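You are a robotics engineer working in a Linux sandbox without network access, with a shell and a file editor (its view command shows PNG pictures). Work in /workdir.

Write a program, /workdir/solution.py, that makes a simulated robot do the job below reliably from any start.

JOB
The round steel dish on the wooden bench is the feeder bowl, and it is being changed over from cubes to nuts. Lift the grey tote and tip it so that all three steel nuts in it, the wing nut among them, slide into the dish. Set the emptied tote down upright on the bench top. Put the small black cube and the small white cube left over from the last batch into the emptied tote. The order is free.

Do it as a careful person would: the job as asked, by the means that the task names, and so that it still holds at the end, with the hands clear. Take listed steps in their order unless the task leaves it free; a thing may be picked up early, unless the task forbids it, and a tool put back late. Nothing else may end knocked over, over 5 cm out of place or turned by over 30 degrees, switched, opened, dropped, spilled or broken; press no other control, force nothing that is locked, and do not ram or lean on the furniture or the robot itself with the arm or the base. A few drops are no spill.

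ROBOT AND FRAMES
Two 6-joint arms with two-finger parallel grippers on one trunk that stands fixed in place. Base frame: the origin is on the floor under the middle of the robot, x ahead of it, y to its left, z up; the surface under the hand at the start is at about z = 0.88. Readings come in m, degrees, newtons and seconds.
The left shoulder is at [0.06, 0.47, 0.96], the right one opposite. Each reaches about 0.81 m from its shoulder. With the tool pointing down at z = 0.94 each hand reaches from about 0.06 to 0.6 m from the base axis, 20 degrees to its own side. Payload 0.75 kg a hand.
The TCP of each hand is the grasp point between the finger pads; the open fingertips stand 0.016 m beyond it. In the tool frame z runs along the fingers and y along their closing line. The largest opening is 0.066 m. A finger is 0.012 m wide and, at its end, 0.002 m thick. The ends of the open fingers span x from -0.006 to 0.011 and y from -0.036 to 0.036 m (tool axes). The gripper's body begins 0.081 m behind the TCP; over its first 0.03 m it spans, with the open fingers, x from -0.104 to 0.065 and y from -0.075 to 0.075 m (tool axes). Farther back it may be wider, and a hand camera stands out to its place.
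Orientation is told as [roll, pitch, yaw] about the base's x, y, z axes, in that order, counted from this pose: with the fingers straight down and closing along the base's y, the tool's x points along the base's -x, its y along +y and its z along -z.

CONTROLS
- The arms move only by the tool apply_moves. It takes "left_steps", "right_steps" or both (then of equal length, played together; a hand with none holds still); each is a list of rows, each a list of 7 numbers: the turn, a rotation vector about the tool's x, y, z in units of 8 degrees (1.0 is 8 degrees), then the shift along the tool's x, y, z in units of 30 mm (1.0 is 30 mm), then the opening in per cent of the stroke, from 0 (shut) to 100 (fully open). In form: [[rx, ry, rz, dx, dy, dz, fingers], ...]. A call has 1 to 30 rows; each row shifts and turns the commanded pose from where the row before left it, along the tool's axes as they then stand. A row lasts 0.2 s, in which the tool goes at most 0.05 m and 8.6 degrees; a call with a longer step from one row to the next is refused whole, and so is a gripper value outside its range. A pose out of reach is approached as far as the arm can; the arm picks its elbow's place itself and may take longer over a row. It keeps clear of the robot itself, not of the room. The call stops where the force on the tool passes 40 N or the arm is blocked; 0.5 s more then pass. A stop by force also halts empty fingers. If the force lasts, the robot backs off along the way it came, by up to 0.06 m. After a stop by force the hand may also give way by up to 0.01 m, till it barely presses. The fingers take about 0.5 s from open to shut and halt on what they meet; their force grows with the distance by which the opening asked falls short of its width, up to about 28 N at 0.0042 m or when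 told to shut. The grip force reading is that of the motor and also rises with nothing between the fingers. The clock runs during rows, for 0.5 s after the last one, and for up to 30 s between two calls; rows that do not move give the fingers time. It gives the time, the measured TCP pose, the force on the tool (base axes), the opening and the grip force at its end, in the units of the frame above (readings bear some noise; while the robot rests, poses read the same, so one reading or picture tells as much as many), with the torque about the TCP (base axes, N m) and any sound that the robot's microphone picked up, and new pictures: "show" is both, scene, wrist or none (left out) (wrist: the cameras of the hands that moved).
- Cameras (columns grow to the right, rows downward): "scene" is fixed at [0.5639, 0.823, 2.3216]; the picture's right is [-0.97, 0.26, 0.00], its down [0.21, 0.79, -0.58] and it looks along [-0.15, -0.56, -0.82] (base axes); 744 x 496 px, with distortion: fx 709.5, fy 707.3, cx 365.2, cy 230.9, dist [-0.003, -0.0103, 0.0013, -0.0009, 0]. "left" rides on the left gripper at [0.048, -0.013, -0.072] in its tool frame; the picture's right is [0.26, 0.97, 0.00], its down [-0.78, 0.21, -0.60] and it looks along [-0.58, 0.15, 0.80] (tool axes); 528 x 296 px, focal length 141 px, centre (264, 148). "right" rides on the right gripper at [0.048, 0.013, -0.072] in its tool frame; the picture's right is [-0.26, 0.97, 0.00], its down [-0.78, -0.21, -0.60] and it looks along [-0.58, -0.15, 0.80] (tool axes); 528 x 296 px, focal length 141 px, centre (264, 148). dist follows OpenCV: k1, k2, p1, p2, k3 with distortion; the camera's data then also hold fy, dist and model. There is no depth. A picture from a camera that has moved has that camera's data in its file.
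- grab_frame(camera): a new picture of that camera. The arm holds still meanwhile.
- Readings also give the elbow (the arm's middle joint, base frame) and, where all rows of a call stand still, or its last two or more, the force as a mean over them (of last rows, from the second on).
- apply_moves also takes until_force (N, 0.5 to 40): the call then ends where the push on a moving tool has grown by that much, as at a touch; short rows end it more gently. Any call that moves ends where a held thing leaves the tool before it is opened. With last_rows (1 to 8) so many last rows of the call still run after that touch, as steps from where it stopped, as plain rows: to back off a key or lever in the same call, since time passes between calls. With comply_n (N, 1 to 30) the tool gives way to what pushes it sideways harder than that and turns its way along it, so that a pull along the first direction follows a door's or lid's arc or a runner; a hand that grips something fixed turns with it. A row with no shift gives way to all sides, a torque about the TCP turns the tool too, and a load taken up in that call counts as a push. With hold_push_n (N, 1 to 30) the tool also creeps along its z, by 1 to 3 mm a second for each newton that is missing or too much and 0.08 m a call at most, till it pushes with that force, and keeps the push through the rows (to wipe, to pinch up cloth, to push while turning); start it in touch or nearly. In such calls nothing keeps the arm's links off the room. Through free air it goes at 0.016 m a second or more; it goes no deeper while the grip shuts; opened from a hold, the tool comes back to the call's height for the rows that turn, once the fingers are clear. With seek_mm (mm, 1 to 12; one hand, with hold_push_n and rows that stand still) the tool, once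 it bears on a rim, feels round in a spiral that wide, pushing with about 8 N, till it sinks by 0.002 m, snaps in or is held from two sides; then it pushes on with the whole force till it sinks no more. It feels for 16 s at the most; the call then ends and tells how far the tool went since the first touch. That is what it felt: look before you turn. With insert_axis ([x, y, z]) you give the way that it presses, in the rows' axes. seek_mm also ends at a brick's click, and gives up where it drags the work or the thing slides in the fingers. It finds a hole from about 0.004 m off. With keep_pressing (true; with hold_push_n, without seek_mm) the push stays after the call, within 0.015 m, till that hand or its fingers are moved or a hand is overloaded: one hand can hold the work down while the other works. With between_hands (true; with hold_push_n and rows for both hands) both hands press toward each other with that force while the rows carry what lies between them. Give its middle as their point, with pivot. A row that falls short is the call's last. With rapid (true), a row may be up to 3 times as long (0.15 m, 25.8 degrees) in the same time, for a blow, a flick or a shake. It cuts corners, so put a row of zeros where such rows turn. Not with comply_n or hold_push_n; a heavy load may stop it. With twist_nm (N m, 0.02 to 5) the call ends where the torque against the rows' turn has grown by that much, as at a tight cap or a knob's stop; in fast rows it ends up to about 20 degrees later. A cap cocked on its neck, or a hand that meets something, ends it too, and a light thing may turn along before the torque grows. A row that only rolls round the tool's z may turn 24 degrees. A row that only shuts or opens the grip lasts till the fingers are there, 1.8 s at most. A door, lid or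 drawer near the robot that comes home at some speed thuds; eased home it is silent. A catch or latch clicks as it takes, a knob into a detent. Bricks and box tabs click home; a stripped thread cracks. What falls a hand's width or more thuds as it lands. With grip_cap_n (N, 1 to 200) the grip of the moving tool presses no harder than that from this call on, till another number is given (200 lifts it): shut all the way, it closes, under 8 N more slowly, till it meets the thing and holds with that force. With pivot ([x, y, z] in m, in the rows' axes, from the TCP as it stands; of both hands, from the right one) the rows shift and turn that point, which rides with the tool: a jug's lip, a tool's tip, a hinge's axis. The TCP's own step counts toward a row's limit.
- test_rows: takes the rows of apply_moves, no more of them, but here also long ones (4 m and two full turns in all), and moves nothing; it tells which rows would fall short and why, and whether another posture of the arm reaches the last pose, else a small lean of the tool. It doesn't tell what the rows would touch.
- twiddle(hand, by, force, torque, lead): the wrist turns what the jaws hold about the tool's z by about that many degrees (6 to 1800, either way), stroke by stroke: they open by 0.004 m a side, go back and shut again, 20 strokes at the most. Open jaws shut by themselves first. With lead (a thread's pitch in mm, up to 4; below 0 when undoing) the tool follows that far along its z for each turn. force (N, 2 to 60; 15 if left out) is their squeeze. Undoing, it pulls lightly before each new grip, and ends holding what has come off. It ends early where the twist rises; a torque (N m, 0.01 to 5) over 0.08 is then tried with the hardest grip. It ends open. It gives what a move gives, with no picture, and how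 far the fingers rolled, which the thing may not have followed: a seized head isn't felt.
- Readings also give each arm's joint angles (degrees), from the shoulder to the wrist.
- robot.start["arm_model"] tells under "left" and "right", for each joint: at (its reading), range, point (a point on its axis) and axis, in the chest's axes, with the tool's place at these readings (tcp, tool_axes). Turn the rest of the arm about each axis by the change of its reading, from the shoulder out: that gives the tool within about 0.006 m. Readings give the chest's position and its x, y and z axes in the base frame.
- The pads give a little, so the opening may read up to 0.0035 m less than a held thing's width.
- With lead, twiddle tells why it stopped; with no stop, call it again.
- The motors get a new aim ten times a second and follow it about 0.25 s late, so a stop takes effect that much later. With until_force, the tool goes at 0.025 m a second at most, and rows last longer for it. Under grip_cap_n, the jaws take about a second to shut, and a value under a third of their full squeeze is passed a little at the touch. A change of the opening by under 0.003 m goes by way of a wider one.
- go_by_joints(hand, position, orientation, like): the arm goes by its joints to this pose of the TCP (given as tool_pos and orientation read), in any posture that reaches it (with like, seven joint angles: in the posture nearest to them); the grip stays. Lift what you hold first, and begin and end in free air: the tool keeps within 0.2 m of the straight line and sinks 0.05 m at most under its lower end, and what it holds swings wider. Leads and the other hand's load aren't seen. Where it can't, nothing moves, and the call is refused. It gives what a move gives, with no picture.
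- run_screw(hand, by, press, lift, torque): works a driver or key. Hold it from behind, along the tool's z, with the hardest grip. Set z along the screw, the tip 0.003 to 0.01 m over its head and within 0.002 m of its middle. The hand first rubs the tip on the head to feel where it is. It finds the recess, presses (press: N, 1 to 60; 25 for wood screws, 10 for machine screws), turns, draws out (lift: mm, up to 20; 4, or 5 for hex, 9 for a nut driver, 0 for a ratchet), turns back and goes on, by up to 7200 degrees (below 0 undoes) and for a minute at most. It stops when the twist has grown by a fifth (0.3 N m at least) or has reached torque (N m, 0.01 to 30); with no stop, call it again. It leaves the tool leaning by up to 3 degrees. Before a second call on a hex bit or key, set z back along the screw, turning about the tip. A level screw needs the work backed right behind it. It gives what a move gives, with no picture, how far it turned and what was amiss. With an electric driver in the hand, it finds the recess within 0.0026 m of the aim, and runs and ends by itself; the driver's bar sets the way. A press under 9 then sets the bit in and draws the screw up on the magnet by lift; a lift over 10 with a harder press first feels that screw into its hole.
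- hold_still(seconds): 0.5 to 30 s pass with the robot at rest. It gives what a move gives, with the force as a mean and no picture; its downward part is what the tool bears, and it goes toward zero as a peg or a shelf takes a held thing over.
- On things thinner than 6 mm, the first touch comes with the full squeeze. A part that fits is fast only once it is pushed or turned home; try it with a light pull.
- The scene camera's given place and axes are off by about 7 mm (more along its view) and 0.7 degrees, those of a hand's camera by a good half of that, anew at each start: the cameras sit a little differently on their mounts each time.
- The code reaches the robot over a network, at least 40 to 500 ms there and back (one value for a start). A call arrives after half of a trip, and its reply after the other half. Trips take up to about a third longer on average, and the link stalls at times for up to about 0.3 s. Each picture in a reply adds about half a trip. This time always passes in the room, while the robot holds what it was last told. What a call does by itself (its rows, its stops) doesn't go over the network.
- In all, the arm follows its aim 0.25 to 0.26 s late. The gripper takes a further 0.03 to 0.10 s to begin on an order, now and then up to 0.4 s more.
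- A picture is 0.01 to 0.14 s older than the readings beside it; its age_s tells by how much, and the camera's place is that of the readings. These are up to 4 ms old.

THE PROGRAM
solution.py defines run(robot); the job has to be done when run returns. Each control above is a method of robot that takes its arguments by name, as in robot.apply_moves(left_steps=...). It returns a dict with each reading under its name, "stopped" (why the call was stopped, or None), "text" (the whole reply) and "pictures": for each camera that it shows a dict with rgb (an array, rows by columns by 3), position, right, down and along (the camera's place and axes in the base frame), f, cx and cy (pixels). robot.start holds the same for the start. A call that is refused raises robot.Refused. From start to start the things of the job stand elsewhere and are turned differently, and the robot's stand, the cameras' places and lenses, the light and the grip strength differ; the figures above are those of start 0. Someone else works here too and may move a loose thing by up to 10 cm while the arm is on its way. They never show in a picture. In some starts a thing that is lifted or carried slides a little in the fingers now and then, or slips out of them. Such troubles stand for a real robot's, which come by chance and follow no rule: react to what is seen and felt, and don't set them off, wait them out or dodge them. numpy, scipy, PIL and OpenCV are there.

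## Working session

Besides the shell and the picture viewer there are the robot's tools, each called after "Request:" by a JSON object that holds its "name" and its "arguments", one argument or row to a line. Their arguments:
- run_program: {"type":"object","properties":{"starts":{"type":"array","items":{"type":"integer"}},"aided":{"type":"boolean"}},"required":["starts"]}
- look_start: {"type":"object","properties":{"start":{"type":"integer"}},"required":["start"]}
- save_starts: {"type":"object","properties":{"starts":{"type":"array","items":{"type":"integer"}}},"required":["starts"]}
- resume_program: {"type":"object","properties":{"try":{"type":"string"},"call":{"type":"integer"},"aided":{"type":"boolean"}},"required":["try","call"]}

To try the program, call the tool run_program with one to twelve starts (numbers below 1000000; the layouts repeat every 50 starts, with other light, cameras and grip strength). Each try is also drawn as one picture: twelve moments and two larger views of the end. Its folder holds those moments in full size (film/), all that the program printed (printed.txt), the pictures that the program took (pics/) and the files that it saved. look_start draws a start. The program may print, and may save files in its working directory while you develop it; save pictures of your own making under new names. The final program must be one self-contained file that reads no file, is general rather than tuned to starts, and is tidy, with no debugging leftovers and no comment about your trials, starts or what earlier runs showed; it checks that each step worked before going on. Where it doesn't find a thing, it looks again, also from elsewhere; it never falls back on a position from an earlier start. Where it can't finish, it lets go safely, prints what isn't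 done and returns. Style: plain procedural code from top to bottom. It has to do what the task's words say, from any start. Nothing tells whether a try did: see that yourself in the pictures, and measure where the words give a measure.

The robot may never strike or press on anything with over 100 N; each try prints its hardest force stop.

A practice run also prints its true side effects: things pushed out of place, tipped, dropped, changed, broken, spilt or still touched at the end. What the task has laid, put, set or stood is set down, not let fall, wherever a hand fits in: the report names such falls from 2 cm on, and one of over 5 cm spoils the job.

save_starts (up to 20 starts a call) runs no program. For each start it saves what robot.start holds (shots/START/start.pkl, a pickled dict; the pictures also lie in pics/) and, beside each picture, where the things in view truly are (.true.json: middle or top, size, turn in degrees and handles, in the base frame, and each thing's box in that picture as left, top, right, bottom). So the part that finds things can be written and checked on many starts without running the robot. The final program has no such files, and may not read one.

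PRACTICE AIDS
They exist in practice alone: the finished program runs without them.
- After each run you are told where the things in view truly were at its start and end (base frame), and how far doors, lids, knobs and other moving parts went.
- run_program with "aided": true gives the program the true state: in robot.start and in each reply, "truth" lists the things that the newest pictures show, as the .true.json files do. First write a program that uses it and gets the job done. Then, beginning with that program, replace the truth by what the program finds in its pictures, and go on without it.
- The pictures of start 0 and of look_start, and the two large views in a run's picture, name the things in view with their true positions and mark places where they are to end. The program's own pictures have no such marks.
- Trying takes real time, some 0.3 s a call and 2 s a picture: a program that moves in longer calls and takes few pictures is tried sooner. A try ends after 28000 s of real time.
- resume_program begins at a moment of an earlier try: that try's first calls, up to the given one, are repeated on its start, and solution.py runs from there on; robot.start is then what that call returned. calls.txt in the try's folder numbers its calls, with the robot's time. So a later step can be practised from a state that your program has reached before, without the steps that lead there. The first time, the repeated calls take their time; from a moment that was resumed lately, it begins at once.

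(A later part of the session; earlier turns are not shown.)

Request:
{"name": "run_program", "arguments": {
  "starts": [30002,30105,30214,30317,30442,30521,30635,30707,30846,30912,31029,31150]
}}

```text
start 30002: the program ran to its end; ended at 251 s after 172 calls; force stops 0; side effects: none; picture: runs/030_start30002/film.png
truly, at the start (base frame, m): grey tote middle [0.42, 0.0, 0.94], turned -90.0 degrees; steel parts dish middle [0.521, -0.295, 0.902], turned 135.0 degrees; nut middle [0.42, 0.0, 0.888], turned -90.0 degrees; wing nut middle [0.45, -0.025, 0.894], turned -90.0 degrees; nut middle [0.42, -0.05, 0.888], turned -90.0 degrees; side bench top top [0.538, -0.12, 0.88], turned -90.0 degrees; cube middle [0.246, -0.187, 0.892], turned -174.0 degrees; cube middle [0.429, 0.191, 0.892], turned 105.0 degrees; pen middle [0.318, 0.744, 0.961], turned -93.0 degrees; pen middle [0.318, 0.786, 0.961], turned -88.0 degrees; cube middle [0.226, 0.746, 0.897], turned -89.0 degrees; spray bottle trigger middle [0.682, 0.352, 1.105], turned to -0.0 degrees (shut 0.0, open 20.0); worn pen middle [0.318, 0.828, 0.961], turned -96.0 degrees; cube middle [0.226, 0.788, 0.897], turned -91.0 degrees; cube pallet middle [0.205, 0.788, 0.886], turned -90.0 degrees; pen rack middle [0.318, 0.828, 0.914], turned -90.0 degrees
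truly, at the end (base frame, m): grey tote middle [0.405, -0.015, 0.94], turned -89.0 degrees; steel parts dish middle [0.521, -0.295, 0.902], turned 135.0 degrees; nut middle [0.539, -0.298, 0.904], turned 154.0 degrees; wing nut middle [0.493, -0.292, 0.901], turned 19.0 degrees; nut middle [0.529, -0.243, 0.898], turned -85.0 degrees; side bench top top [0.538, -0.12, 0.88], turned -90.0 degrees; cube middle [0.401, 0.036, 0.896], turned -87.0 degrees; cube middle [0.413, -0.057, 0.896], turned 92.0 degrees
truly, parts that move: spray bottle trigger turns from 0 (shut) to 20 (open) degrees: -0 at the start, -0 to -0 on the way, -0 at the end; second socket switch turns from -7 (shut) to 7 (open) degrees: 7 at the start, 7 to 7 on the way, 7 at the end; right side bench drawer slides from 0 (shut) to 385 (open) mm: 0 at the start, 0 to 0 on the way, 0 at the end; left side bench drawer slides from 0 (shut) to 385 (open) mm: 0 at the start, 0 to 0 on the way, 0 at the end
Setback: the black cube is not to be seen in the tote.
Done: tote emptied and set down
Done: nuts seen in the dish and none beside it
Done: black cube put into the tote
Done: white cube put into the tote
Done: hands clear

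start 30105: the program ran to its end; ended at 270 s after 166 calls; force stops 0; side effects: none; picture: runs/030_start30105/film.png
truly, at the start (base frame, m): grey tote middle [0.42, 0.0, 0.94], turned -90.0 degrees; steel parts dish middle [0.557, -0.284, 0.901], turned 78.0 degrees; nut middle [0.42, 0.0, 0.888], turned -90.0 degrees; wing nut middle [0.45, -0.025, 0.894], turned -90.0 degrees; nut middle [0.42, -0.05, 0.888], turned -90.0 degrees; side bench top top [0.538, -0.12, 0.88], turned -90.0 degrees; cube middle [0.342, -0.282, 0.892], turned 20.0 degrees; cube middle [0.382, 0.274, 0.892], turned -96.0 degrees; pen middle [0.318, 0.744, 0.961], turned -93.0 degrees; pen middle [0.318, 0.786, 0.961], turned -88.0 degrees; cube middle [0.226, 0.746, 0.897], turned -89.0 degrees; spray bottle trigger middle [0.682, 0.352, 1.105], turned to -0.0 degrees (shut 0.0, open 20.0); worn pen middle [0.318, 0.828, 0.961], turned -96.0 degrees; cube middle [0.226, 0.788, 0.897], turned -91.0 degrees; cube pallet middle [0.205, 0.788, 0.886], turned -90.0 degrees
truly, at the end (base frame, m): grey tote middle [0.395, 0.01, 0.94], turned -90.0 degrees; steel parts dish middle [0.557, -0.284, 0.901], turned 78.0 degrees; nut middle [0.596, -0.264, 0.902], turned -58.0 degrees; wing nut middle [0.517, -0.288, 0.899], turned 39.0 degrees; nut middle [0.506, -0.261, 0.903], turned -25.0 degrees; side bench top top [0.538, -0.12, 0.88], turned -90.0 degrees; cube middle [0.391, 0.044, 0.896], turned -1.0 degrees; cube middle [0.403, -0.039, 0.896], turned -88.0 degrees
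truly, parts that move: spray bottle trigger turns from 0 (shut) to 20 (open) degrees: -0 at the start, -0 to -0 on the way, -0 at the end; second socket switch turns from -7 (shut) to 7 (open) degrees: 7 at the start, 7 to 7 on the way, 7 at the end; socket switch turns from -7 (shut) to 7 (open) degrees: -7 at the start, -7 to -7 on the way, -7 at the end
Done: tote emptied and set down
Done: nuts seen in the dish and none beside it
Done: black cube put into the tote
Done: white cube put into the tote
Done: hands clear

start 30214: the program ran to its end; ended at 262 s after 158 calls; force stops 0; side effects: none; picture: runs/030_start30214/film.png
truly, at the start (base frame, m): grey tote middle [0.42, -0.05, 0.94], turned -90.0 degrees; steel parts dish middle [0.538, -0.339, 0.901], turned 28.0 degrees; nut middle [0.42, -0.05, 0.888], turned -90.0 degrees; wing nut middle [0.45, -0.075, 0.894], turned -90.0 degrees; nut middle [0.42, -0.1, 0.888], turned -90.0 degrees; side bench top top [0.538, -0.17, 0.88], turned -90.0 degrees; cube middle [0.292, -0.299, 0.892], turned 177.0 degrees; cube middle [0.471, 0.156, 0.892], turned -127.0 degrees; pen middle [0.318, 0.694, 0.961], turned -93.0 degrees; pen middle [0.318, 0.736, 0.961], turned -88.0 degrees; cube middle [0.226, 0.696, 0.897], turned -89.0 degrees; worn pen middle [0.318, 0.778, 0.961], turned -96.0 degrees; cube middle [0.226, 0.738, 0.897], turned -91.0 degrees; pen rack middle [0.318, 0.778, 0.914], turned -90.0 degrees; pen middle [0.318, 0.82, 0.961], turned -86.0 degrees; cube pallet middle [0.205, 0.738, 0.886], turned -90.0 degrees
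truly, at the end (base frame, m): grey tote middle [0.389, -0.03, 0.94], turned -92.0 degrees; steel parts dish middle [0.538, -0.339, 0.901], turned 28.0 degrees; nut middle [0.548, -0.305, 0.898], turned -43.0 degrees; wing nut middle [0.536, -0.36, 0.9], turned 92.0 degrees; nut middle [0.505, -0.297, 0.902], turned 132.0 degrees; side bench top top [0.538, -0.17, 0.88], turned -90.0 degrees; cube middle [0.389, 0.013, 0.896], turned 178.0 degrees; cube middle [0.387, -0.071, 0.896], turned -93.0 degrees
truly, parts that move: second socket switch turns from -7 (shut) to 7 (open) degrees: 7 at the start, 7 to 7 on the way, 7 at the end; socket switch turns from -7 (shut) to 7 (open) degrees: -7 at the start, -7 to -7 on the way, -7 at the end; spray bottle trigger turns from 0 (shut) to 20 (open) degrees: -0 at the start, -0 to -0 on the way, -0 at the end
Done: tote emptied and set down
Done: nuts seen in the dish and none beside it
Done: black cube put into the tote
Done: white cube put into the tote
Done: hands clear

start 30317: the program ran to its end; ended at 224 s after 163 calls; force stops 0; side effects: none; picture: runs/030_start30317/film.png
truly, at the start (base frame, m): grey tote middle [0.42, -0.05, 0.94], turned -90.0 degrees; steel parts dish middle [0.501, -0.331, 0.901], turned 10.0 degrees; nut middle [0.42, -0.05, 0.888], turned -90.0 degrees; wing nut middle [0.45, -0.075, 0.894], turned -90.0 degrees; nut middle [0.42, -0.1, 0.888], turned -90.0 degrees; cube middle [0.308, -0.299, 0.892], turned 38.0 degrees; cube middle [0.422, 0.183, 0.892], turned 89.0 degrees; pen middle [0.318, 0.694, 0.961], turned -93.0 degrees; pen middle [0.318, 0.736, 0.961], turned -88.0 degrees; cube middle [0.226, 0.696, 0.897], turned -89.0 degrees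; worn pen middle [0.318, 0.778, 0.961], turned -96.0 degrees; microfibre cloth middle [0.433, -0.513, 0.883], its own corners [[0.286, -0.38, 0.883], [0.297, -0.64, 0.883], [0.563, -0.636, 0.883], [0.552, -0.377, 0.886]], 100% lying open; cube middle [0.226, 0.738, 0.897], turned -91.0 degrees; pen rack middle [0.318, 0.778, 0.914], turned -90.0 degrees; pen middle [0.318, 0.82, 0.961], turned -86.0 degrees; lid middle [0.7, -0.37, 1.09], turned -90.0 degrees
truly, at the end (base frame, m): grey tote middle [0.392, -0.026, 0.94], turned -89.0 degrees; steel parts dish middle [0.501, -0.331, 0.901], turned 10.0 degrees; nut middle [0.509, -0.372, 0.898], turned -166.0 degrees; wing nut middle [0.491, -0.331, 0.899], turned 111.0 degrees; nut middle [0.505, -0.296, 0.898], turned -143.0 degrees; side bench top top [0.538, -0.17, 0.88], turned -90.0 degrees; cube middle [0.39, 0.028, 0.896], turned -178.0 degrees; cube middle [0.395, -0.07, 0.896], turned 93.0 degrees
truly, parts that move: spray bottle trigger turns from 0 (shut) to 20 (open) degrees: -0 at the start, -0 to -0 on the way, -0 at the end; second socket switch turns from -7 (shut) to 7 (open) degrees: 7 at the start, 7 to 7 on the way, 7 at the end; socket switch turns from -7 (shut) to 7 (open) degrees: -7 at the start, -7 to -7 on the way, -7 at the end
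Done: tote emptied and set down
Done: nuts seen in the dish and none beside it
Done: black cube put into the tote
Done: white cube put into the tote
Done: hands clear

start 30442: the program ran to its end; ended at 222 s after 163 calls; force stops 0; side effects: none; picture: runs/030_start30442/film.png
truly, at the start (base frame, m): grey tote middle [0.42, 0.05, 0.94], turned -90.0 degrees; steel parts dish middle [0.475, -0.226, 0.901], turned -138.0 degrees; nut middle [0.42, 0.05, 0.888], turned -90.0 degrees; wing nut middle [0.45, 0.025, 0.894], turned -90.0 degrees; nut middle [0.42, 0.0, 0.888], turned -90.0 degrees; side bench top top [0.538, -0.07, 0.88], turned -90.0 degrees; cube middle [0.24, -0.157, 0.892], turned -129.0 degrees; cube middle [0.522, 0.232, 0.892], turned 173.0 degrees; pen middle [0.318, 0.794, 0.961], turned -93.0 degrees; spray bottle trigger middle [0.682, 0.402, 1.105], turned to -0.0 degrees (shut 0.0, open 20.0); pen middle [0.318, 0.836, 0.961], turned -88.0 degrees; cube middle [0.226, 0.796, 0.897], turned -89.0 degrees; microfibre cloth middle [0.433, -0.413, 0.883], its own corners [[0.286, -0.28, 0.883], [0.297, -0.54, 0.883], [0.563, -0.536, 0.883], [0.552, -0.277, 0.886]], 100% lying open
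truly, at the end (base frame, m): grey tote middle [0.398, 0.022, 0.94], turned -89.0 degrees; steel parts dish middle [0.475, -0.226, 0.901], turned -138.0 degrees; nut middle [0.461, -0.271, 0.902], turned 74.0 degrees; wing nut middle [0.438, -0.231, 0.899], turned 47.0 degrees; nut middle [0.477, -0.203, 0.898], turned -35.0 degrees; cube middle [0.397, 0.057, 0.896], turned -1.0 degrees; cube middle [0.39, -0.02, 0.896], turned 179.0 degrees; microfibre cloth middle [0.433, -0.413, 0.883], its own corners [[0.286, -0.28, 0.883], [0.297, -0.54, 0.883], [0.563, -0.536, 0.883], [0.552, -0.277, 0.886]], 100% lying open
truly, parts that move: spray bottle trigger turns from 0 (shut) to 20 (open) degrees: -0 at the start, -0 to -0 on the way, -0 at the end; left side bench drawer slides from 0 (shut) to 385 (open) mm: 0 at the start, 0 to 0 on the way, 0 at the end; right side bench drawer slides from 0 (shut) to 385 (open) mm: 0 at the start, 0 to 0 on the way, 0 at the end; socket switch turns from -7 (shut) to 7 (open) degrees: -7 at the start, -7 to -7 on the way, -7 at the end; second socket switch turns from -7 (shut) to 7 (open) degrees: 7 at the start, 7 to 7 on the way, 7 at the end
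Done: tote emptied and set down
Done: nuts seen in the dish and none beside it
Done: black cube put into the tote
Done: white cube put into the tote
Done: hands clear

start 30521: the program ran to its end; ended at 260 s after 164 calls; force stops 0; side effects: none; picture: runs/030_start30521/film.png
truly, at the start (base frame, m): grey tote middle [0.42, 0.0, 0.94], turned -90.0 degrees; steel parts dish middle [0.466, -0.324, 0.904], turned 4.0 degrees; nut middle [0.42, 0.0, 0.888], turned -90.0 degrees; wing nut middle [0.45, -0.025, 0.894], turned -90.0 degrees; nut middle [0.42, -0.05, 0.888], turned -90.0 degrees; side bench top top [0.538, -0.12, 0.88], turned -90.0 degrees; cube middle [0.241, -0.291, 0.892], turned 53.0 degrees; cube middle [0.423, 0.198, 0.892], turned -123.0 degrees; pen middle [0.318, 0.744, 0.961], turned -93.0 degrees; pen middle [0.318, 0.786, 0.961], turned -88.0 degrees; cube middle [0.226, 0.746, 0.897], turned -89.0 degrees; spray bottle trigger middle [0.682, 0.352, 1.105], turned to -0.0 degrees (shut 0.0, open 20.0); worn pen middle [0.318, 0.828, 0.961], turned -96.0 degrees; lid middle [0.7, -0.32, 1.09], turned -90.0 degrees; microfibre cloth middle [0.433, -0.462, 0.883], its own corners [[0.286, -0.33, 0.883], [0.297, -0.59, 0.883], [0.563, -0.584, 0.883], [0.551, -0.325, 0.886]], 100% lying open; cube middle [0.226, 0.788, 0.897], turned -91.0 degrees
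truly, at the end (base frame, m): grey tote middle [0.397, -0.013, 0.94], turned -90.0 degrees; steel parts dish middle [0.466, -0.324, 0.904], turned 4.0 degrees; nut middle [0.486, -0.312, 0.904], turned -18.0 degrees; wing nut middle [0.418, -0.292, 0.905], turned 33.0 degrees; nut middle [0.474, -0.296, 0.899], turned 34.0 degrees; side bench top top [0.538, -0.12, 0.88], turned -90.0 degrees; cube middle [0.398, 0.042, 0.896], turned -179.0 degrees; cube middle [0.403, -0.059, 0.896], turned -88.0 degrees
truly, parts that move: spray bottle trigger turns from 0 (shut) to 20 (open) degrees: -0 at the start, -0 to -0 on the way, -0 at the end; right side bench drawer slides from 0 (shut) to 385 (open) mm: 0 at the start, 0 to 0 on the way, 0 at the end; second socket switch turns from -7 (shut) to 7 (open) degrees: 7 at the start, 7 to 7 on the way, 7 at the end
Done: tote emptied and set down
Done: nuts seen in the dish and none beside it
Done: black cube put into the tote
Done: white cube put into the tote
Done: hands clear

start 30635: the program ran to its end; ended at 283 s after 167 calls; force stops 0; side effects: none; picture: runs/030_start30635/film.png
truly, at the start (base frame, m): grey tote middle [0.47, 0.05, 0.94], turned -90.0 degrees; steel parts dish middle [0.606, -0.26, 0.903], turned -106.0 degrees; nut middle [0.47, 0.05, 0.888], turned -90.0 degrees; wing nut middle [0.5, 0.025, 0.894], turned -90.0 degrees; nut middle [0.47, 0.0, 0.888], turned -90.0 degrees; side bench top top [0.588, -0.07, 0.88], turned -90.0 degrees; cube middle [0.3, -0.193, 0.892], turned 11.0 degrees; cube middle [0.457, 0.265, 0.892], turned 123.0 degrees; pen middle [0.368, 0.794, 0.961], turned -93.0 degrees; microfibre cloth middle [0.483, -0.413, 0.883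], its own corners [[0.337, -0.28, 0.883], [0.347, -0.54, 0.883], [0.613, -0.535, 0.883], [0.602, -0.276, 0.881]], 100% lying open; pen middle [0.368, 0.836, 0.961], turned -88.0 degrees; cube middle [0.276, 0.796, 0.897], turned -89.0 degrees; spray bottle trigger middle [0.732, 0.402, 1.105], turned to -0.0 degrees (shut 0.0, open 20.0)
truly, at the end (base frame, m): grey tote middle [0.404, 0.019, 0.94], turned -90.0 degrees; steel parts dish middle [0.606, -0.26, 0.903], turned -106.0 degrees; nut middle [0.648, -0.29, 0.904], turned 146.0 degrees; wing nut middle [0.568, -0.251, 0.902], turned 57.0 degrees; nut middle [0.603, -0.257, 0.9], turned 171.0 degrees; side bench top top [0.588, -0.07, 0.88], turned -90.0 degrees; cube middle [0.401, 0.061, 0.896], turned 0.0 degrees; cube middle [0.411, -0.016, 0.896], turned 91.0 degrees
truly, parts that move: spray bottle trigger turns from 0 (shut) to 20 (open) degrees: -0 at the start, -0 to -0 on the way, -0 at the end; second socket switch turns from -7 (shut) to 7 (open) degrees: 7 at the start, 7 to 7 on the way, 7 at the end; socket switch turns from -7 (shut) to 7 (open) degrees: -7 at the start, -7 to -7 on the way, -7 at the end; desk lamp switch slides from 0 (shut) to 2 (open) mm: -0 at the start, -0 to -0 on the way, -0 at the end; right side bench drawer slides from 0 (shut) to 385 (open) mm: 0 at the start, 0 to 0 on the way, 0 at the end
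Done: tote emptied and set down
Done: nuts seen in the dish and none beside it
Done: black cube put into the tote
Done: white cube put into the tote
Done: hands clear

start 30707: the program ran to its end; ended at 221 s after 157 calls; force stops 0; side effects: none; picture: runs/030_start30707/film.png
truly, at the start (base frame, m): grey tote middle [0.42, 0.0, 0.94], turned -90.0 degrees; steel parts dish middle [0.515, -0.284, 0.901], turned 52.0 degrees; nut middle [0.42, 0.0, 0.888], turned -90.0 degrees; wing nut middle [0.45, -0.025, 0.894], turned -90.0 degrees; nut middle [0.42, -0.05, 0.888], turned -90.0 degrees; side bench top top [0.538, -0.12, 0.88], turned -90.0 degrees; cube middle [0.279, -0.297, 0.892], turned -84.0 degrees; cube middle [0.531, 0.179, 0.892], turned 156.0 degrees; pen middle [0.318, 0.744, 0.961], turned -93.0 degrees; pen middle [0.318, 0.786, 0.961], turned -88.0 degrees; cube middle [0.226, 0.746, 0.897], turned -89.0 degrees; spray bottle trigger middle [0.682, 0.352, 1.105], turned to -0.0 degrees (shut 0.0, open 20.0); worn pen middle [0.318, 0.828, 0.961], turned -96.0 degrees; lid middle [0.7, -0.32, 1.09], turned -90.0 degrees; microfibre cloth middle [0.433, -0.463, 0.883], its own corners [[0.286, -0.33, 0.883], [0.297, -0.59, 0.883], [0.563, -0.586, 0.883], [0.552, -0.327, 0.886]], 100% lying open; cube middle [0.226, 0.788, 0.897], turned -91.0 degrees
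truly, at the end (base frame, m): grey tote middle [0.389, -0.018, 0.94], turned -90.0 degrees; steel parts dish middle [0.515, -0.284, 0.901], turned 52.0 degrees; nut middle [0.517, -0.286, 0.902], turned -92.0 degrees; wing nut middle [0.474, -0.29, 0.904], turned 138.0 degrees; nut middle [0.483, -0.256, 0.902], turned -61.0 degrees; cube middle [0.384, 0.021, 0.896], turned -90.0 degrees; cube middle [0.391, -0.058, 0.896], turned 180.0 degrees
truly, parts that move: spray bottle trigger turns from 0 (shut) to 20 (open) degrees: -0 at the start, -0 to -0 on the way, -0 at the end; left side bench drawer slides from 0 (shut) to 385 (open) mm: 0 at the start, 0 to 0 on the way, 0 at the end; socket switch turns from -7 (shut) to 7 (open) degrees: -7 at the start, -7 to -7 on the way, -7 at the end; second socket switch turns from -7 (shut) to 7 (open) degrees: 7 at the start, 7 to 7 on the way, 7 at the end
Done: tote emptied and set down
Done: nuts seen in the dish and none beside it
Done: black cube put into the tote
Done: white cube put into the tote
Done: hands clear

start 30846: the program ran to its end; ended at 211 s after 161 calls; force stops 0; side effects: none; picture: runs/030_start30846/film.png
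truly, at the start (base frame, m): grey tote middle [0.42, 0.05, 0.94], turned -90.0 degrees; steel parts dish middle [0.492, -0.243, 0.901], turned -102.0 degrees; nut middle [0.42, 0.05, 0.888], turned -90.0 degrees; wing nut middle [0.45, 0.025, 0.894], turned -90.0 degrees; nut middle [0.42, 0.0, 0.888], turned -90.0 degrees; side bench top top [0.538, -0.07, 0.88], turned -90.0 degrees; cube middle [0.264, -0.196, 0.892], turned 166.0 degrees; cube middle [0.418, 0.255, 0.892], turned -114.0 degrees; pen middle [0.318, 0.794, 0.961], turned -93.0 degrees; spray bottle trigger middle [0.682, 0.402, 1.105], turned to -0.0 degrees (shut 0.0, open 20.0); microfibre cloth middle [0.433, -0.413, 0.883], its own corners [[0.286, -0.28, 0.883], [0.297, -0.54, 0.883], [0.563, -0.536, 0.883], [0.552, -0.277, 0.886]], 100% lying open; lid middle [0.7, -0.27, 1.09], turned -90.0 degrees; pen middle [0.318, 0.836, 0.961], turned -88.0 degrees; cube middle [0.226, 0.796, 0.897], turned -89.0 degrees
truly, at the end (base frame, m): grey tote middle [0.346, 0.052, 0.94], turned -90.0 degrees; steel parts dish middle [0.492, -0.243, 0.901], turned -102.0 degrees; nut middle [0.535, -0.256, 0.902], turned -16.0 degrees; wing nut middle [0.439, -0.247, 0.904], turned 71.0 degrees; nut middle [0.511, -0.284, 0.902], turned 133.0 degrees; side bench top top [0.538, -0.07, 0.88], turned -90.0 degrees; cube middle [0.343, 0.096, 0.896], turned -180.0 degrees; cube middle [0.338, 0.006, 0.896], turned -92.0 degrees; microfibre cloth middle [0.433, -0.413, 0.883], its own corners [[0.286, -0.28, 0.883], [0.297, -0.54, 0.883], [0.563, -0.536, 0.883], [0.552, -0.277, 0.886]], 100% lying open
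truly, parts that move: spray bottle trigger turns from 0 (shut) to 20 (open) degrees: -0 at the start, -0 to -0 on the way, -0 at the end; socket switch turns from -7 (shut) to 7 (open) degrees: -7 at the start, -7 to -7 on the way, -7 at the end; second socket switch turns from -7 (shut) to 7 (open) degrees: 7 at the start, 7 to 7 on the way, 7 at the end
Done: tote emptied and set down
Done: nuts seen in the dish and none beside it
Done: black cube put into the tote
Done: white cube put into the tote
Done: hands clear

start 30912: the program ran to its end; ended at 217 s after 168 calls; force stops 0; side effects: none; picture: runs/030_start30912/film.png
truly, at the start (base frame, m): grey tote middle [0.42, -0.05, 0.94], turned -90.0 degrees; steel parts dish middle [0.464, -0.349, 0.903], turned 21.0 degrees; nut middle [0.42, -0.05, 0.888], turned -90.0 degrees; wing nut middle [0.45, -0.075, 0.894], turned -90.0 degrees; nut middle [0.42, -0.1, 0.888], turned -90.0 degrees; side bench top top [0.538, -0.17, 0.88], turned -90.0 degrees; cube middle [0.312, -0.321, 0.892], turned 177.0 degrees; cube middle [0.475, 0.188, 0.892], turned -132.0 degrees; pen middle [0.318, 0.694, 0.961], turned -93.0 degrees; pen middle [0.318, 0.736, 0.961], turned -88.0 degrees; cube middle [0.226, 0.696, 0.897], turned -89.0 degrees; worn pen middle [0.318, 0.778, 0.961], turned -96.0 degrees; cube middle [0.226, 0.738, 0.897], turned -91.0 degrees; pen rack middle [0.318, 0.778, 0.914], turned -90.0 degrees; pen middle [0.318, 0.82, 0.961], turned -86.0 degrees; cube pallet middle [0.205, 0.738, 0.886], turned -90.0 degrees
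truly, at the end (base frame, m): grey tote middle [0.388, -0.014, 0.94], turned -90.0 degrees; steel parts dish middle [0.464, -0.35, 0.902], turned 21.0 degrees; nut middle [0.438, -0.374, 0.9], turned -105.0 degrees; wing nut middle [0.435, -0.323, 0.904], turned 161.0 degrees; nut middle [0.489, -0.385, 0.905], turned 134.0 degrees; side bench top top [0.538, -0.17, 0.88], turned -90.0 degrees; cube middle [0.39, 0.03, 0.896], turned -89.0 degrees; cube middle [0.381, -0.055, 0.896], turned -90.0 degrees
truly, parts that move: second socket switch turns from -7 (shut) to 7 (open) degrees: 7 at the start, 7 to 7 on the way, 7 at the end; spray bottle trigger turns from 0 (shut) to 20 (open) degrees: -0 at the start, -0 to -0 on the way, -0 at the end; socket switch turns from -7 (shut) to 7 (open) degrees: -7 at the start, -7 to -7 on the way, -7 at the end
Done: tote emptied and set down
Done: nuts seen in the dish and none beside it
Done: black cube put into the tote
Done: white cube put into the tote
Done: hands clear

start 31029: the program ran to its end; ended at 228 s after 164 calls; force stops 0; side effects: none; picture: runs/030_start31029/film.png
truly, at the start (base frame, m): grey tote middle [0.42, 0.05, 0.94], turned -90.0 degrees; steel parts dish middle [0.524, -0.232, 0.901], turned -71.0 degrees; nut middle [0.42, 0.05, 0.888], turned -90.0 degrees; wing nut middle [0.45, 0.025, 0.894], turned -90.0 degrees; nut middle [0.42, 0.0, 0.888], turned -90.0 degrees; side bench top top [0.538, -0.07, 0.88], turned -90.0 degrees; cube middle [0.321, -0.248, 0.892], turned -105.0 degrees; cube middle [0.405, 0.339, 0.892], turned -105.0 degrees; pen middle [0.318, 0.794, 0.961], turned -93.0 degrees; spray bottle trigger middle [0.682, 0.402,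 1.105], turned to -0.0 degrees (shut 0.0, open 20.0); pen middle [0.318, 0.836, 0.961], turned -88.0 degrees; cube middle [0.226, 0.796, 0.897], turned -89.0 degrees
truly, at the end (base frame, m): grey tote middle [0.396, 0.052, 0.94], turned -89.0 degrees; steel parts dish middle [0.524, -0.232, 0.901], turned -71.0 degrees; nut middle [0.522, -0.258, 0.898], turned -150.0 degrees; wing nut middle [0.486, -0.261, 0.904], turned -71.0 degrees; nut middle [0.502, -0.267, 0.902], turned 151.0 degrees; side bench top top [0.538, -0.07, 0.88], turned -90.0 degrees; cube middle [0.39, 0.095, 0.896], turned -90.0 degrees; cube middle [0.389, 0.027, 0.896], turned -180.0 degrees
truly, parts that move: spray bottle trigger turns from 0 (shut) to 20 (open) degrees: -0 at the start, -0 to -0 on the way, -0 at the end; second socket switch turns from -7 (shut) to 7 (open) degrees: 7 at the start, 7 to 7 on the way, 7 at the end; socket switch turns from -7 (shut) to 7 (open) degrees: -7 at the start, -7 to -7 on the way, -7 at the end
Done: tote emptied and set down
Done: nuts seen in the dish and none beside it
Done: black cube put into the tote
Done: white cube put into the tote
Done: hands clear

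start 31150: the program ran to its end; ended at 246 s after 161 calls; force stops 0; side effects: none; picture: runs/030_start31150/film.png
truly, at the start (base frame, m): grey tote middle [0.42, 0.0, 0.94], turned -90.0 degrees; steel parts dish middle [0.489, -0.269, 0.901], turned 57.0 degrees; nut middle [0.42, 0.0, 0.888], turned -90.0 degrees; wing nut middle [0.45, -0.025, 0.894], turned -90.0 degrees; nut middle [0.42, -0.05, 0.888], turned -90.0 degrees; side bench top top [0.538, -0.12, 0.88], turned -90.0 degrees; cube middle [0.241, -0.209, 0.892], turned -69.0 degrees; cube middle [0.48, 0.2, 0.892], turned -118.0 degrees; pen middle [0.318, 0.744, 0.961], turned -93.0 degrees; pen middle [0.318, 0.786, 0.961], turned -88.0 degrees; cube middle [0.226, 0.746, 0.897], turned -89.0 degrees; spray bottle trigger middle [0.682, 0.352, 1.105], turned to -0.0 degrees (shut 0.0, open 20.0); worn pen middle [0.318, 0.828, 0.961], turned -96.0 degrees; microfibre cloth middle [0.433, -0.463, 0.883], its own corners [[0.286, -0.33, 0.883], [0.297, -0.59, 0.883], [0.563, -0.586, 0.883], [0.552, -0.327, 0.886]], 100% lying open; cube middle [0.226, 0.788, 0.897], turned -91.0 degrees; lid middle [0.7, -0.32, 1.09], turned -90.0 degrees
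truly, at the end (base frame, m): grey tote middle [0.41, -0.003, 0.94], turned -90.0 degrees; steel parts dish middle [0.489, -0.269, 0.901], turned 57.0 degrees; nut middle [0.505, -0.266, 0.902], turned -6.0 degrees; wing nut middle [0.469, -0.274, 0.904], turned -52.0 degrees; nut middle [0.472, -0.228, 0.902], turned -154.0 degrees; side bench top top [0.538, -0.12, 0.88], turned -90.0 degrees; cube middle [0.406, 0.041, 0.896], turned 2.0 degrees; cube middle [0.407, -0.046, 0.896], turned -93.0 degrees
truly, parts that move: spray bottle trigger turns from 0 (shut) to 20 (open) degrees: -0 at the start, -0 to -0 on the way, -0 at the end; right side bench drawer slides from 0 (shut) to 385 (open) mm: 0 at the start, 0 to 0 on the way, 0 at the end; left side bench drawer slides from 0 (shut) to 385 (open) mm: 0 at the start, 0 to 0 on the way, 0 at the end; second socket switch turns from -7 (shut) to 7 (open) degrees: 7 at the start, 7 to 7 on the way, 7 at the end
Done: tote emptied and set down
Done: nuts seen in the dish and none beside it
Done: black cube put into the tote
Done: white cube put into the tote
Done: hands clear
```

```bash
cd /workdir/dev; ls ../runs/030_start30002/film; ls ../runs/030_start30002/pics | grep png | tr '\n' ' '; python3 - <<'E'
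import cv2,glob,json,numpy as np
tiles=[]
for d in sorted(glob.glob('../runs/030_*')):
    last=sorted(glob.glob(d+'/pics/*_left.png'))[-1]
    R=sorted(glob.glob(d+'/pics/*_right.png'))
    firstleft=sorted(glob.glob(d+'/pics/*_left.png'))[1].split('/')[-1][:3]
    dish=[p for p in R if p.split('/')[-1][:3]>firstleft][0]
    t=np.hstack([cv2.imread(dish)[0:170,175:345],cv2.resize(cv2.imread(last)[0:200,60:460],(340,170))])
    cv2.putText(t,d[-5:],(3,165),0,.55,(0,0,255),2);tiles.append(t)
cv2.imwrite('/tmp/a.png',np.vstack([np.hstack(tiles[i:i+3]) for i in range(0,12,3)]))
E
```

```text
00_0s.png
01_18s.png
02_29s.png
03_49s.png
04_72s.png
05_89s.png
06_113s.png
07_127s.png
08_152s.png
09_182s.png
10_208s.png
11_251s.png
000_left.png 000_right.png 000_scene.png 004_scene.png 006_right.png 009_right.png 014_scene.png 033_scene.png 039_left.png 044_left.png 049_left.png 057_left.png 060_left.png 063_left.png 069_left.png 071_left.png 075_left.png 092_scene.png 102_scene.png 119_right.png 122_right.png 125_scene.png 126_scene.png 129_right.png 133_right.png 142_right.png 161_right.png 163_scene.png 165_left.png 167_scene.png 170_left.png 173_left.png 181_left.png 201_left.png 
```

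View /tmp/a.png

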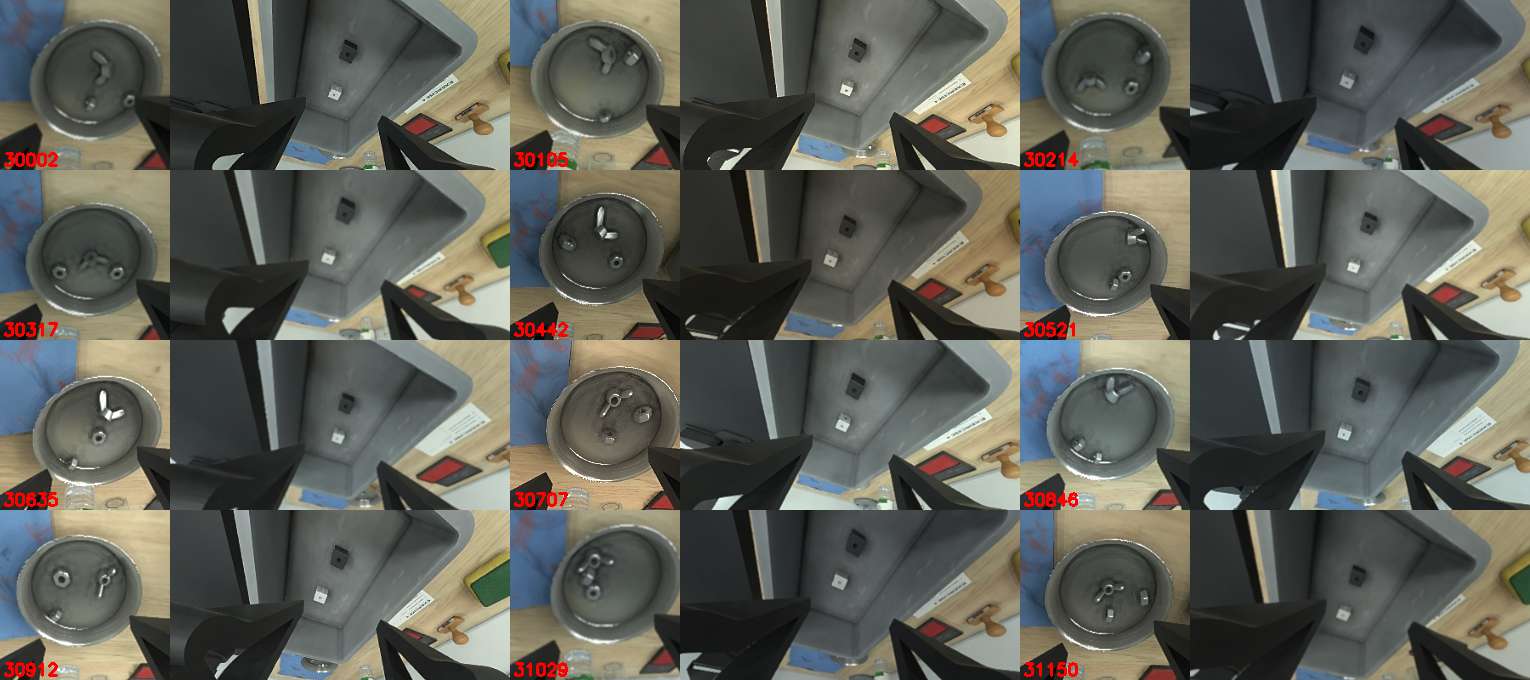

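View /workdir/runs/030_start30002/film.png

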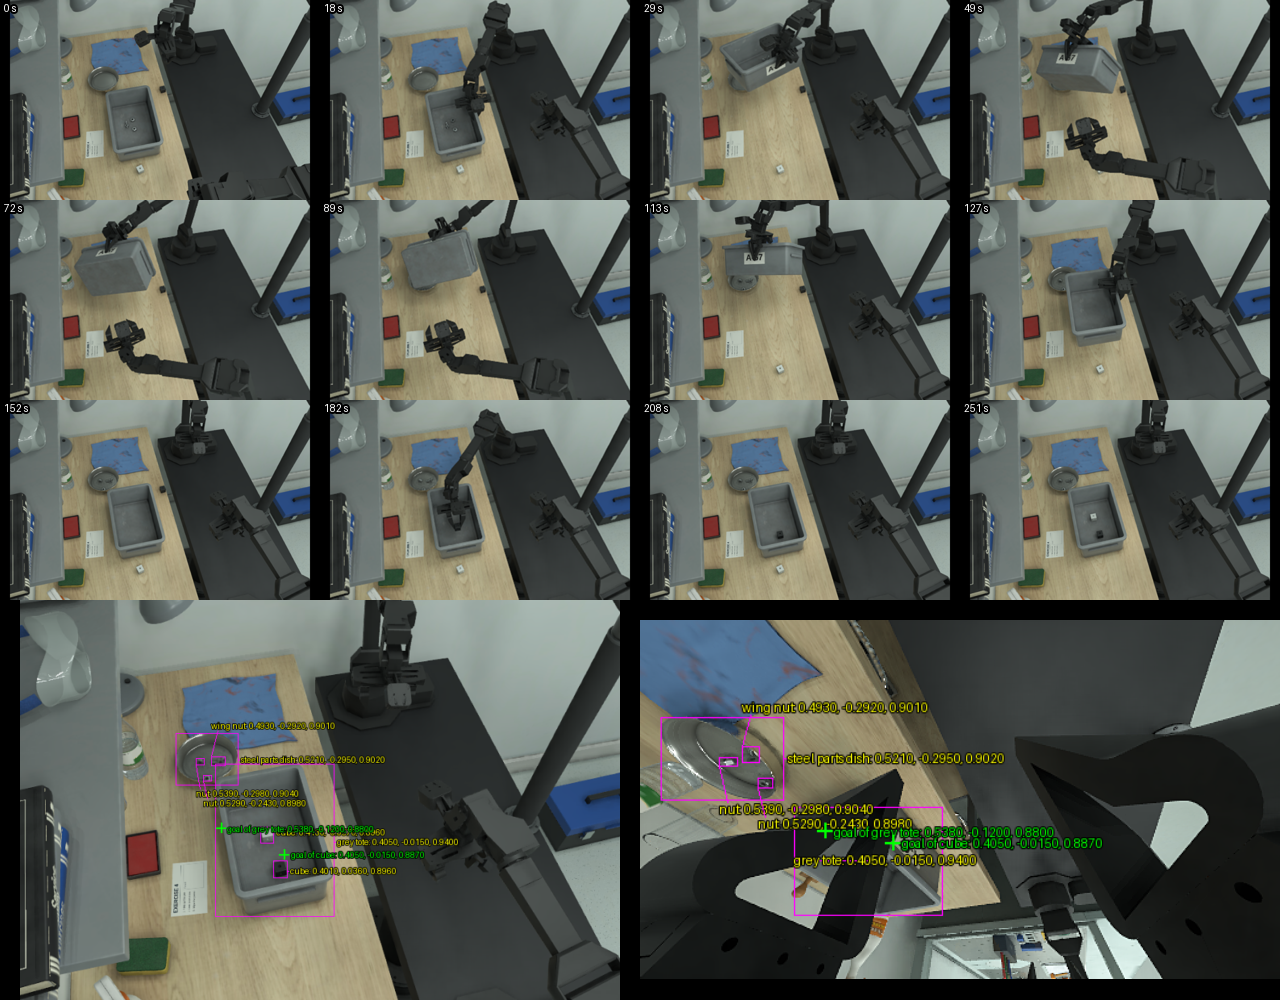

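```bash
cd /workdir && md5sum solution.py && wc -l solution.py && python3 -c "import ast;ast.parse(open('solution.py').read());print('parses')" && grep -nE "open\(|pickle|imwrite|truth|\.json|np\.load|np\.save" solution.py; ls
```

```text
fb6105b332138d6eef39bd95f42b2342  solution.py
1075 solution.py
parses
__pycache__
dev
pics
runs
shots
solution.py
start0
summ.py
```

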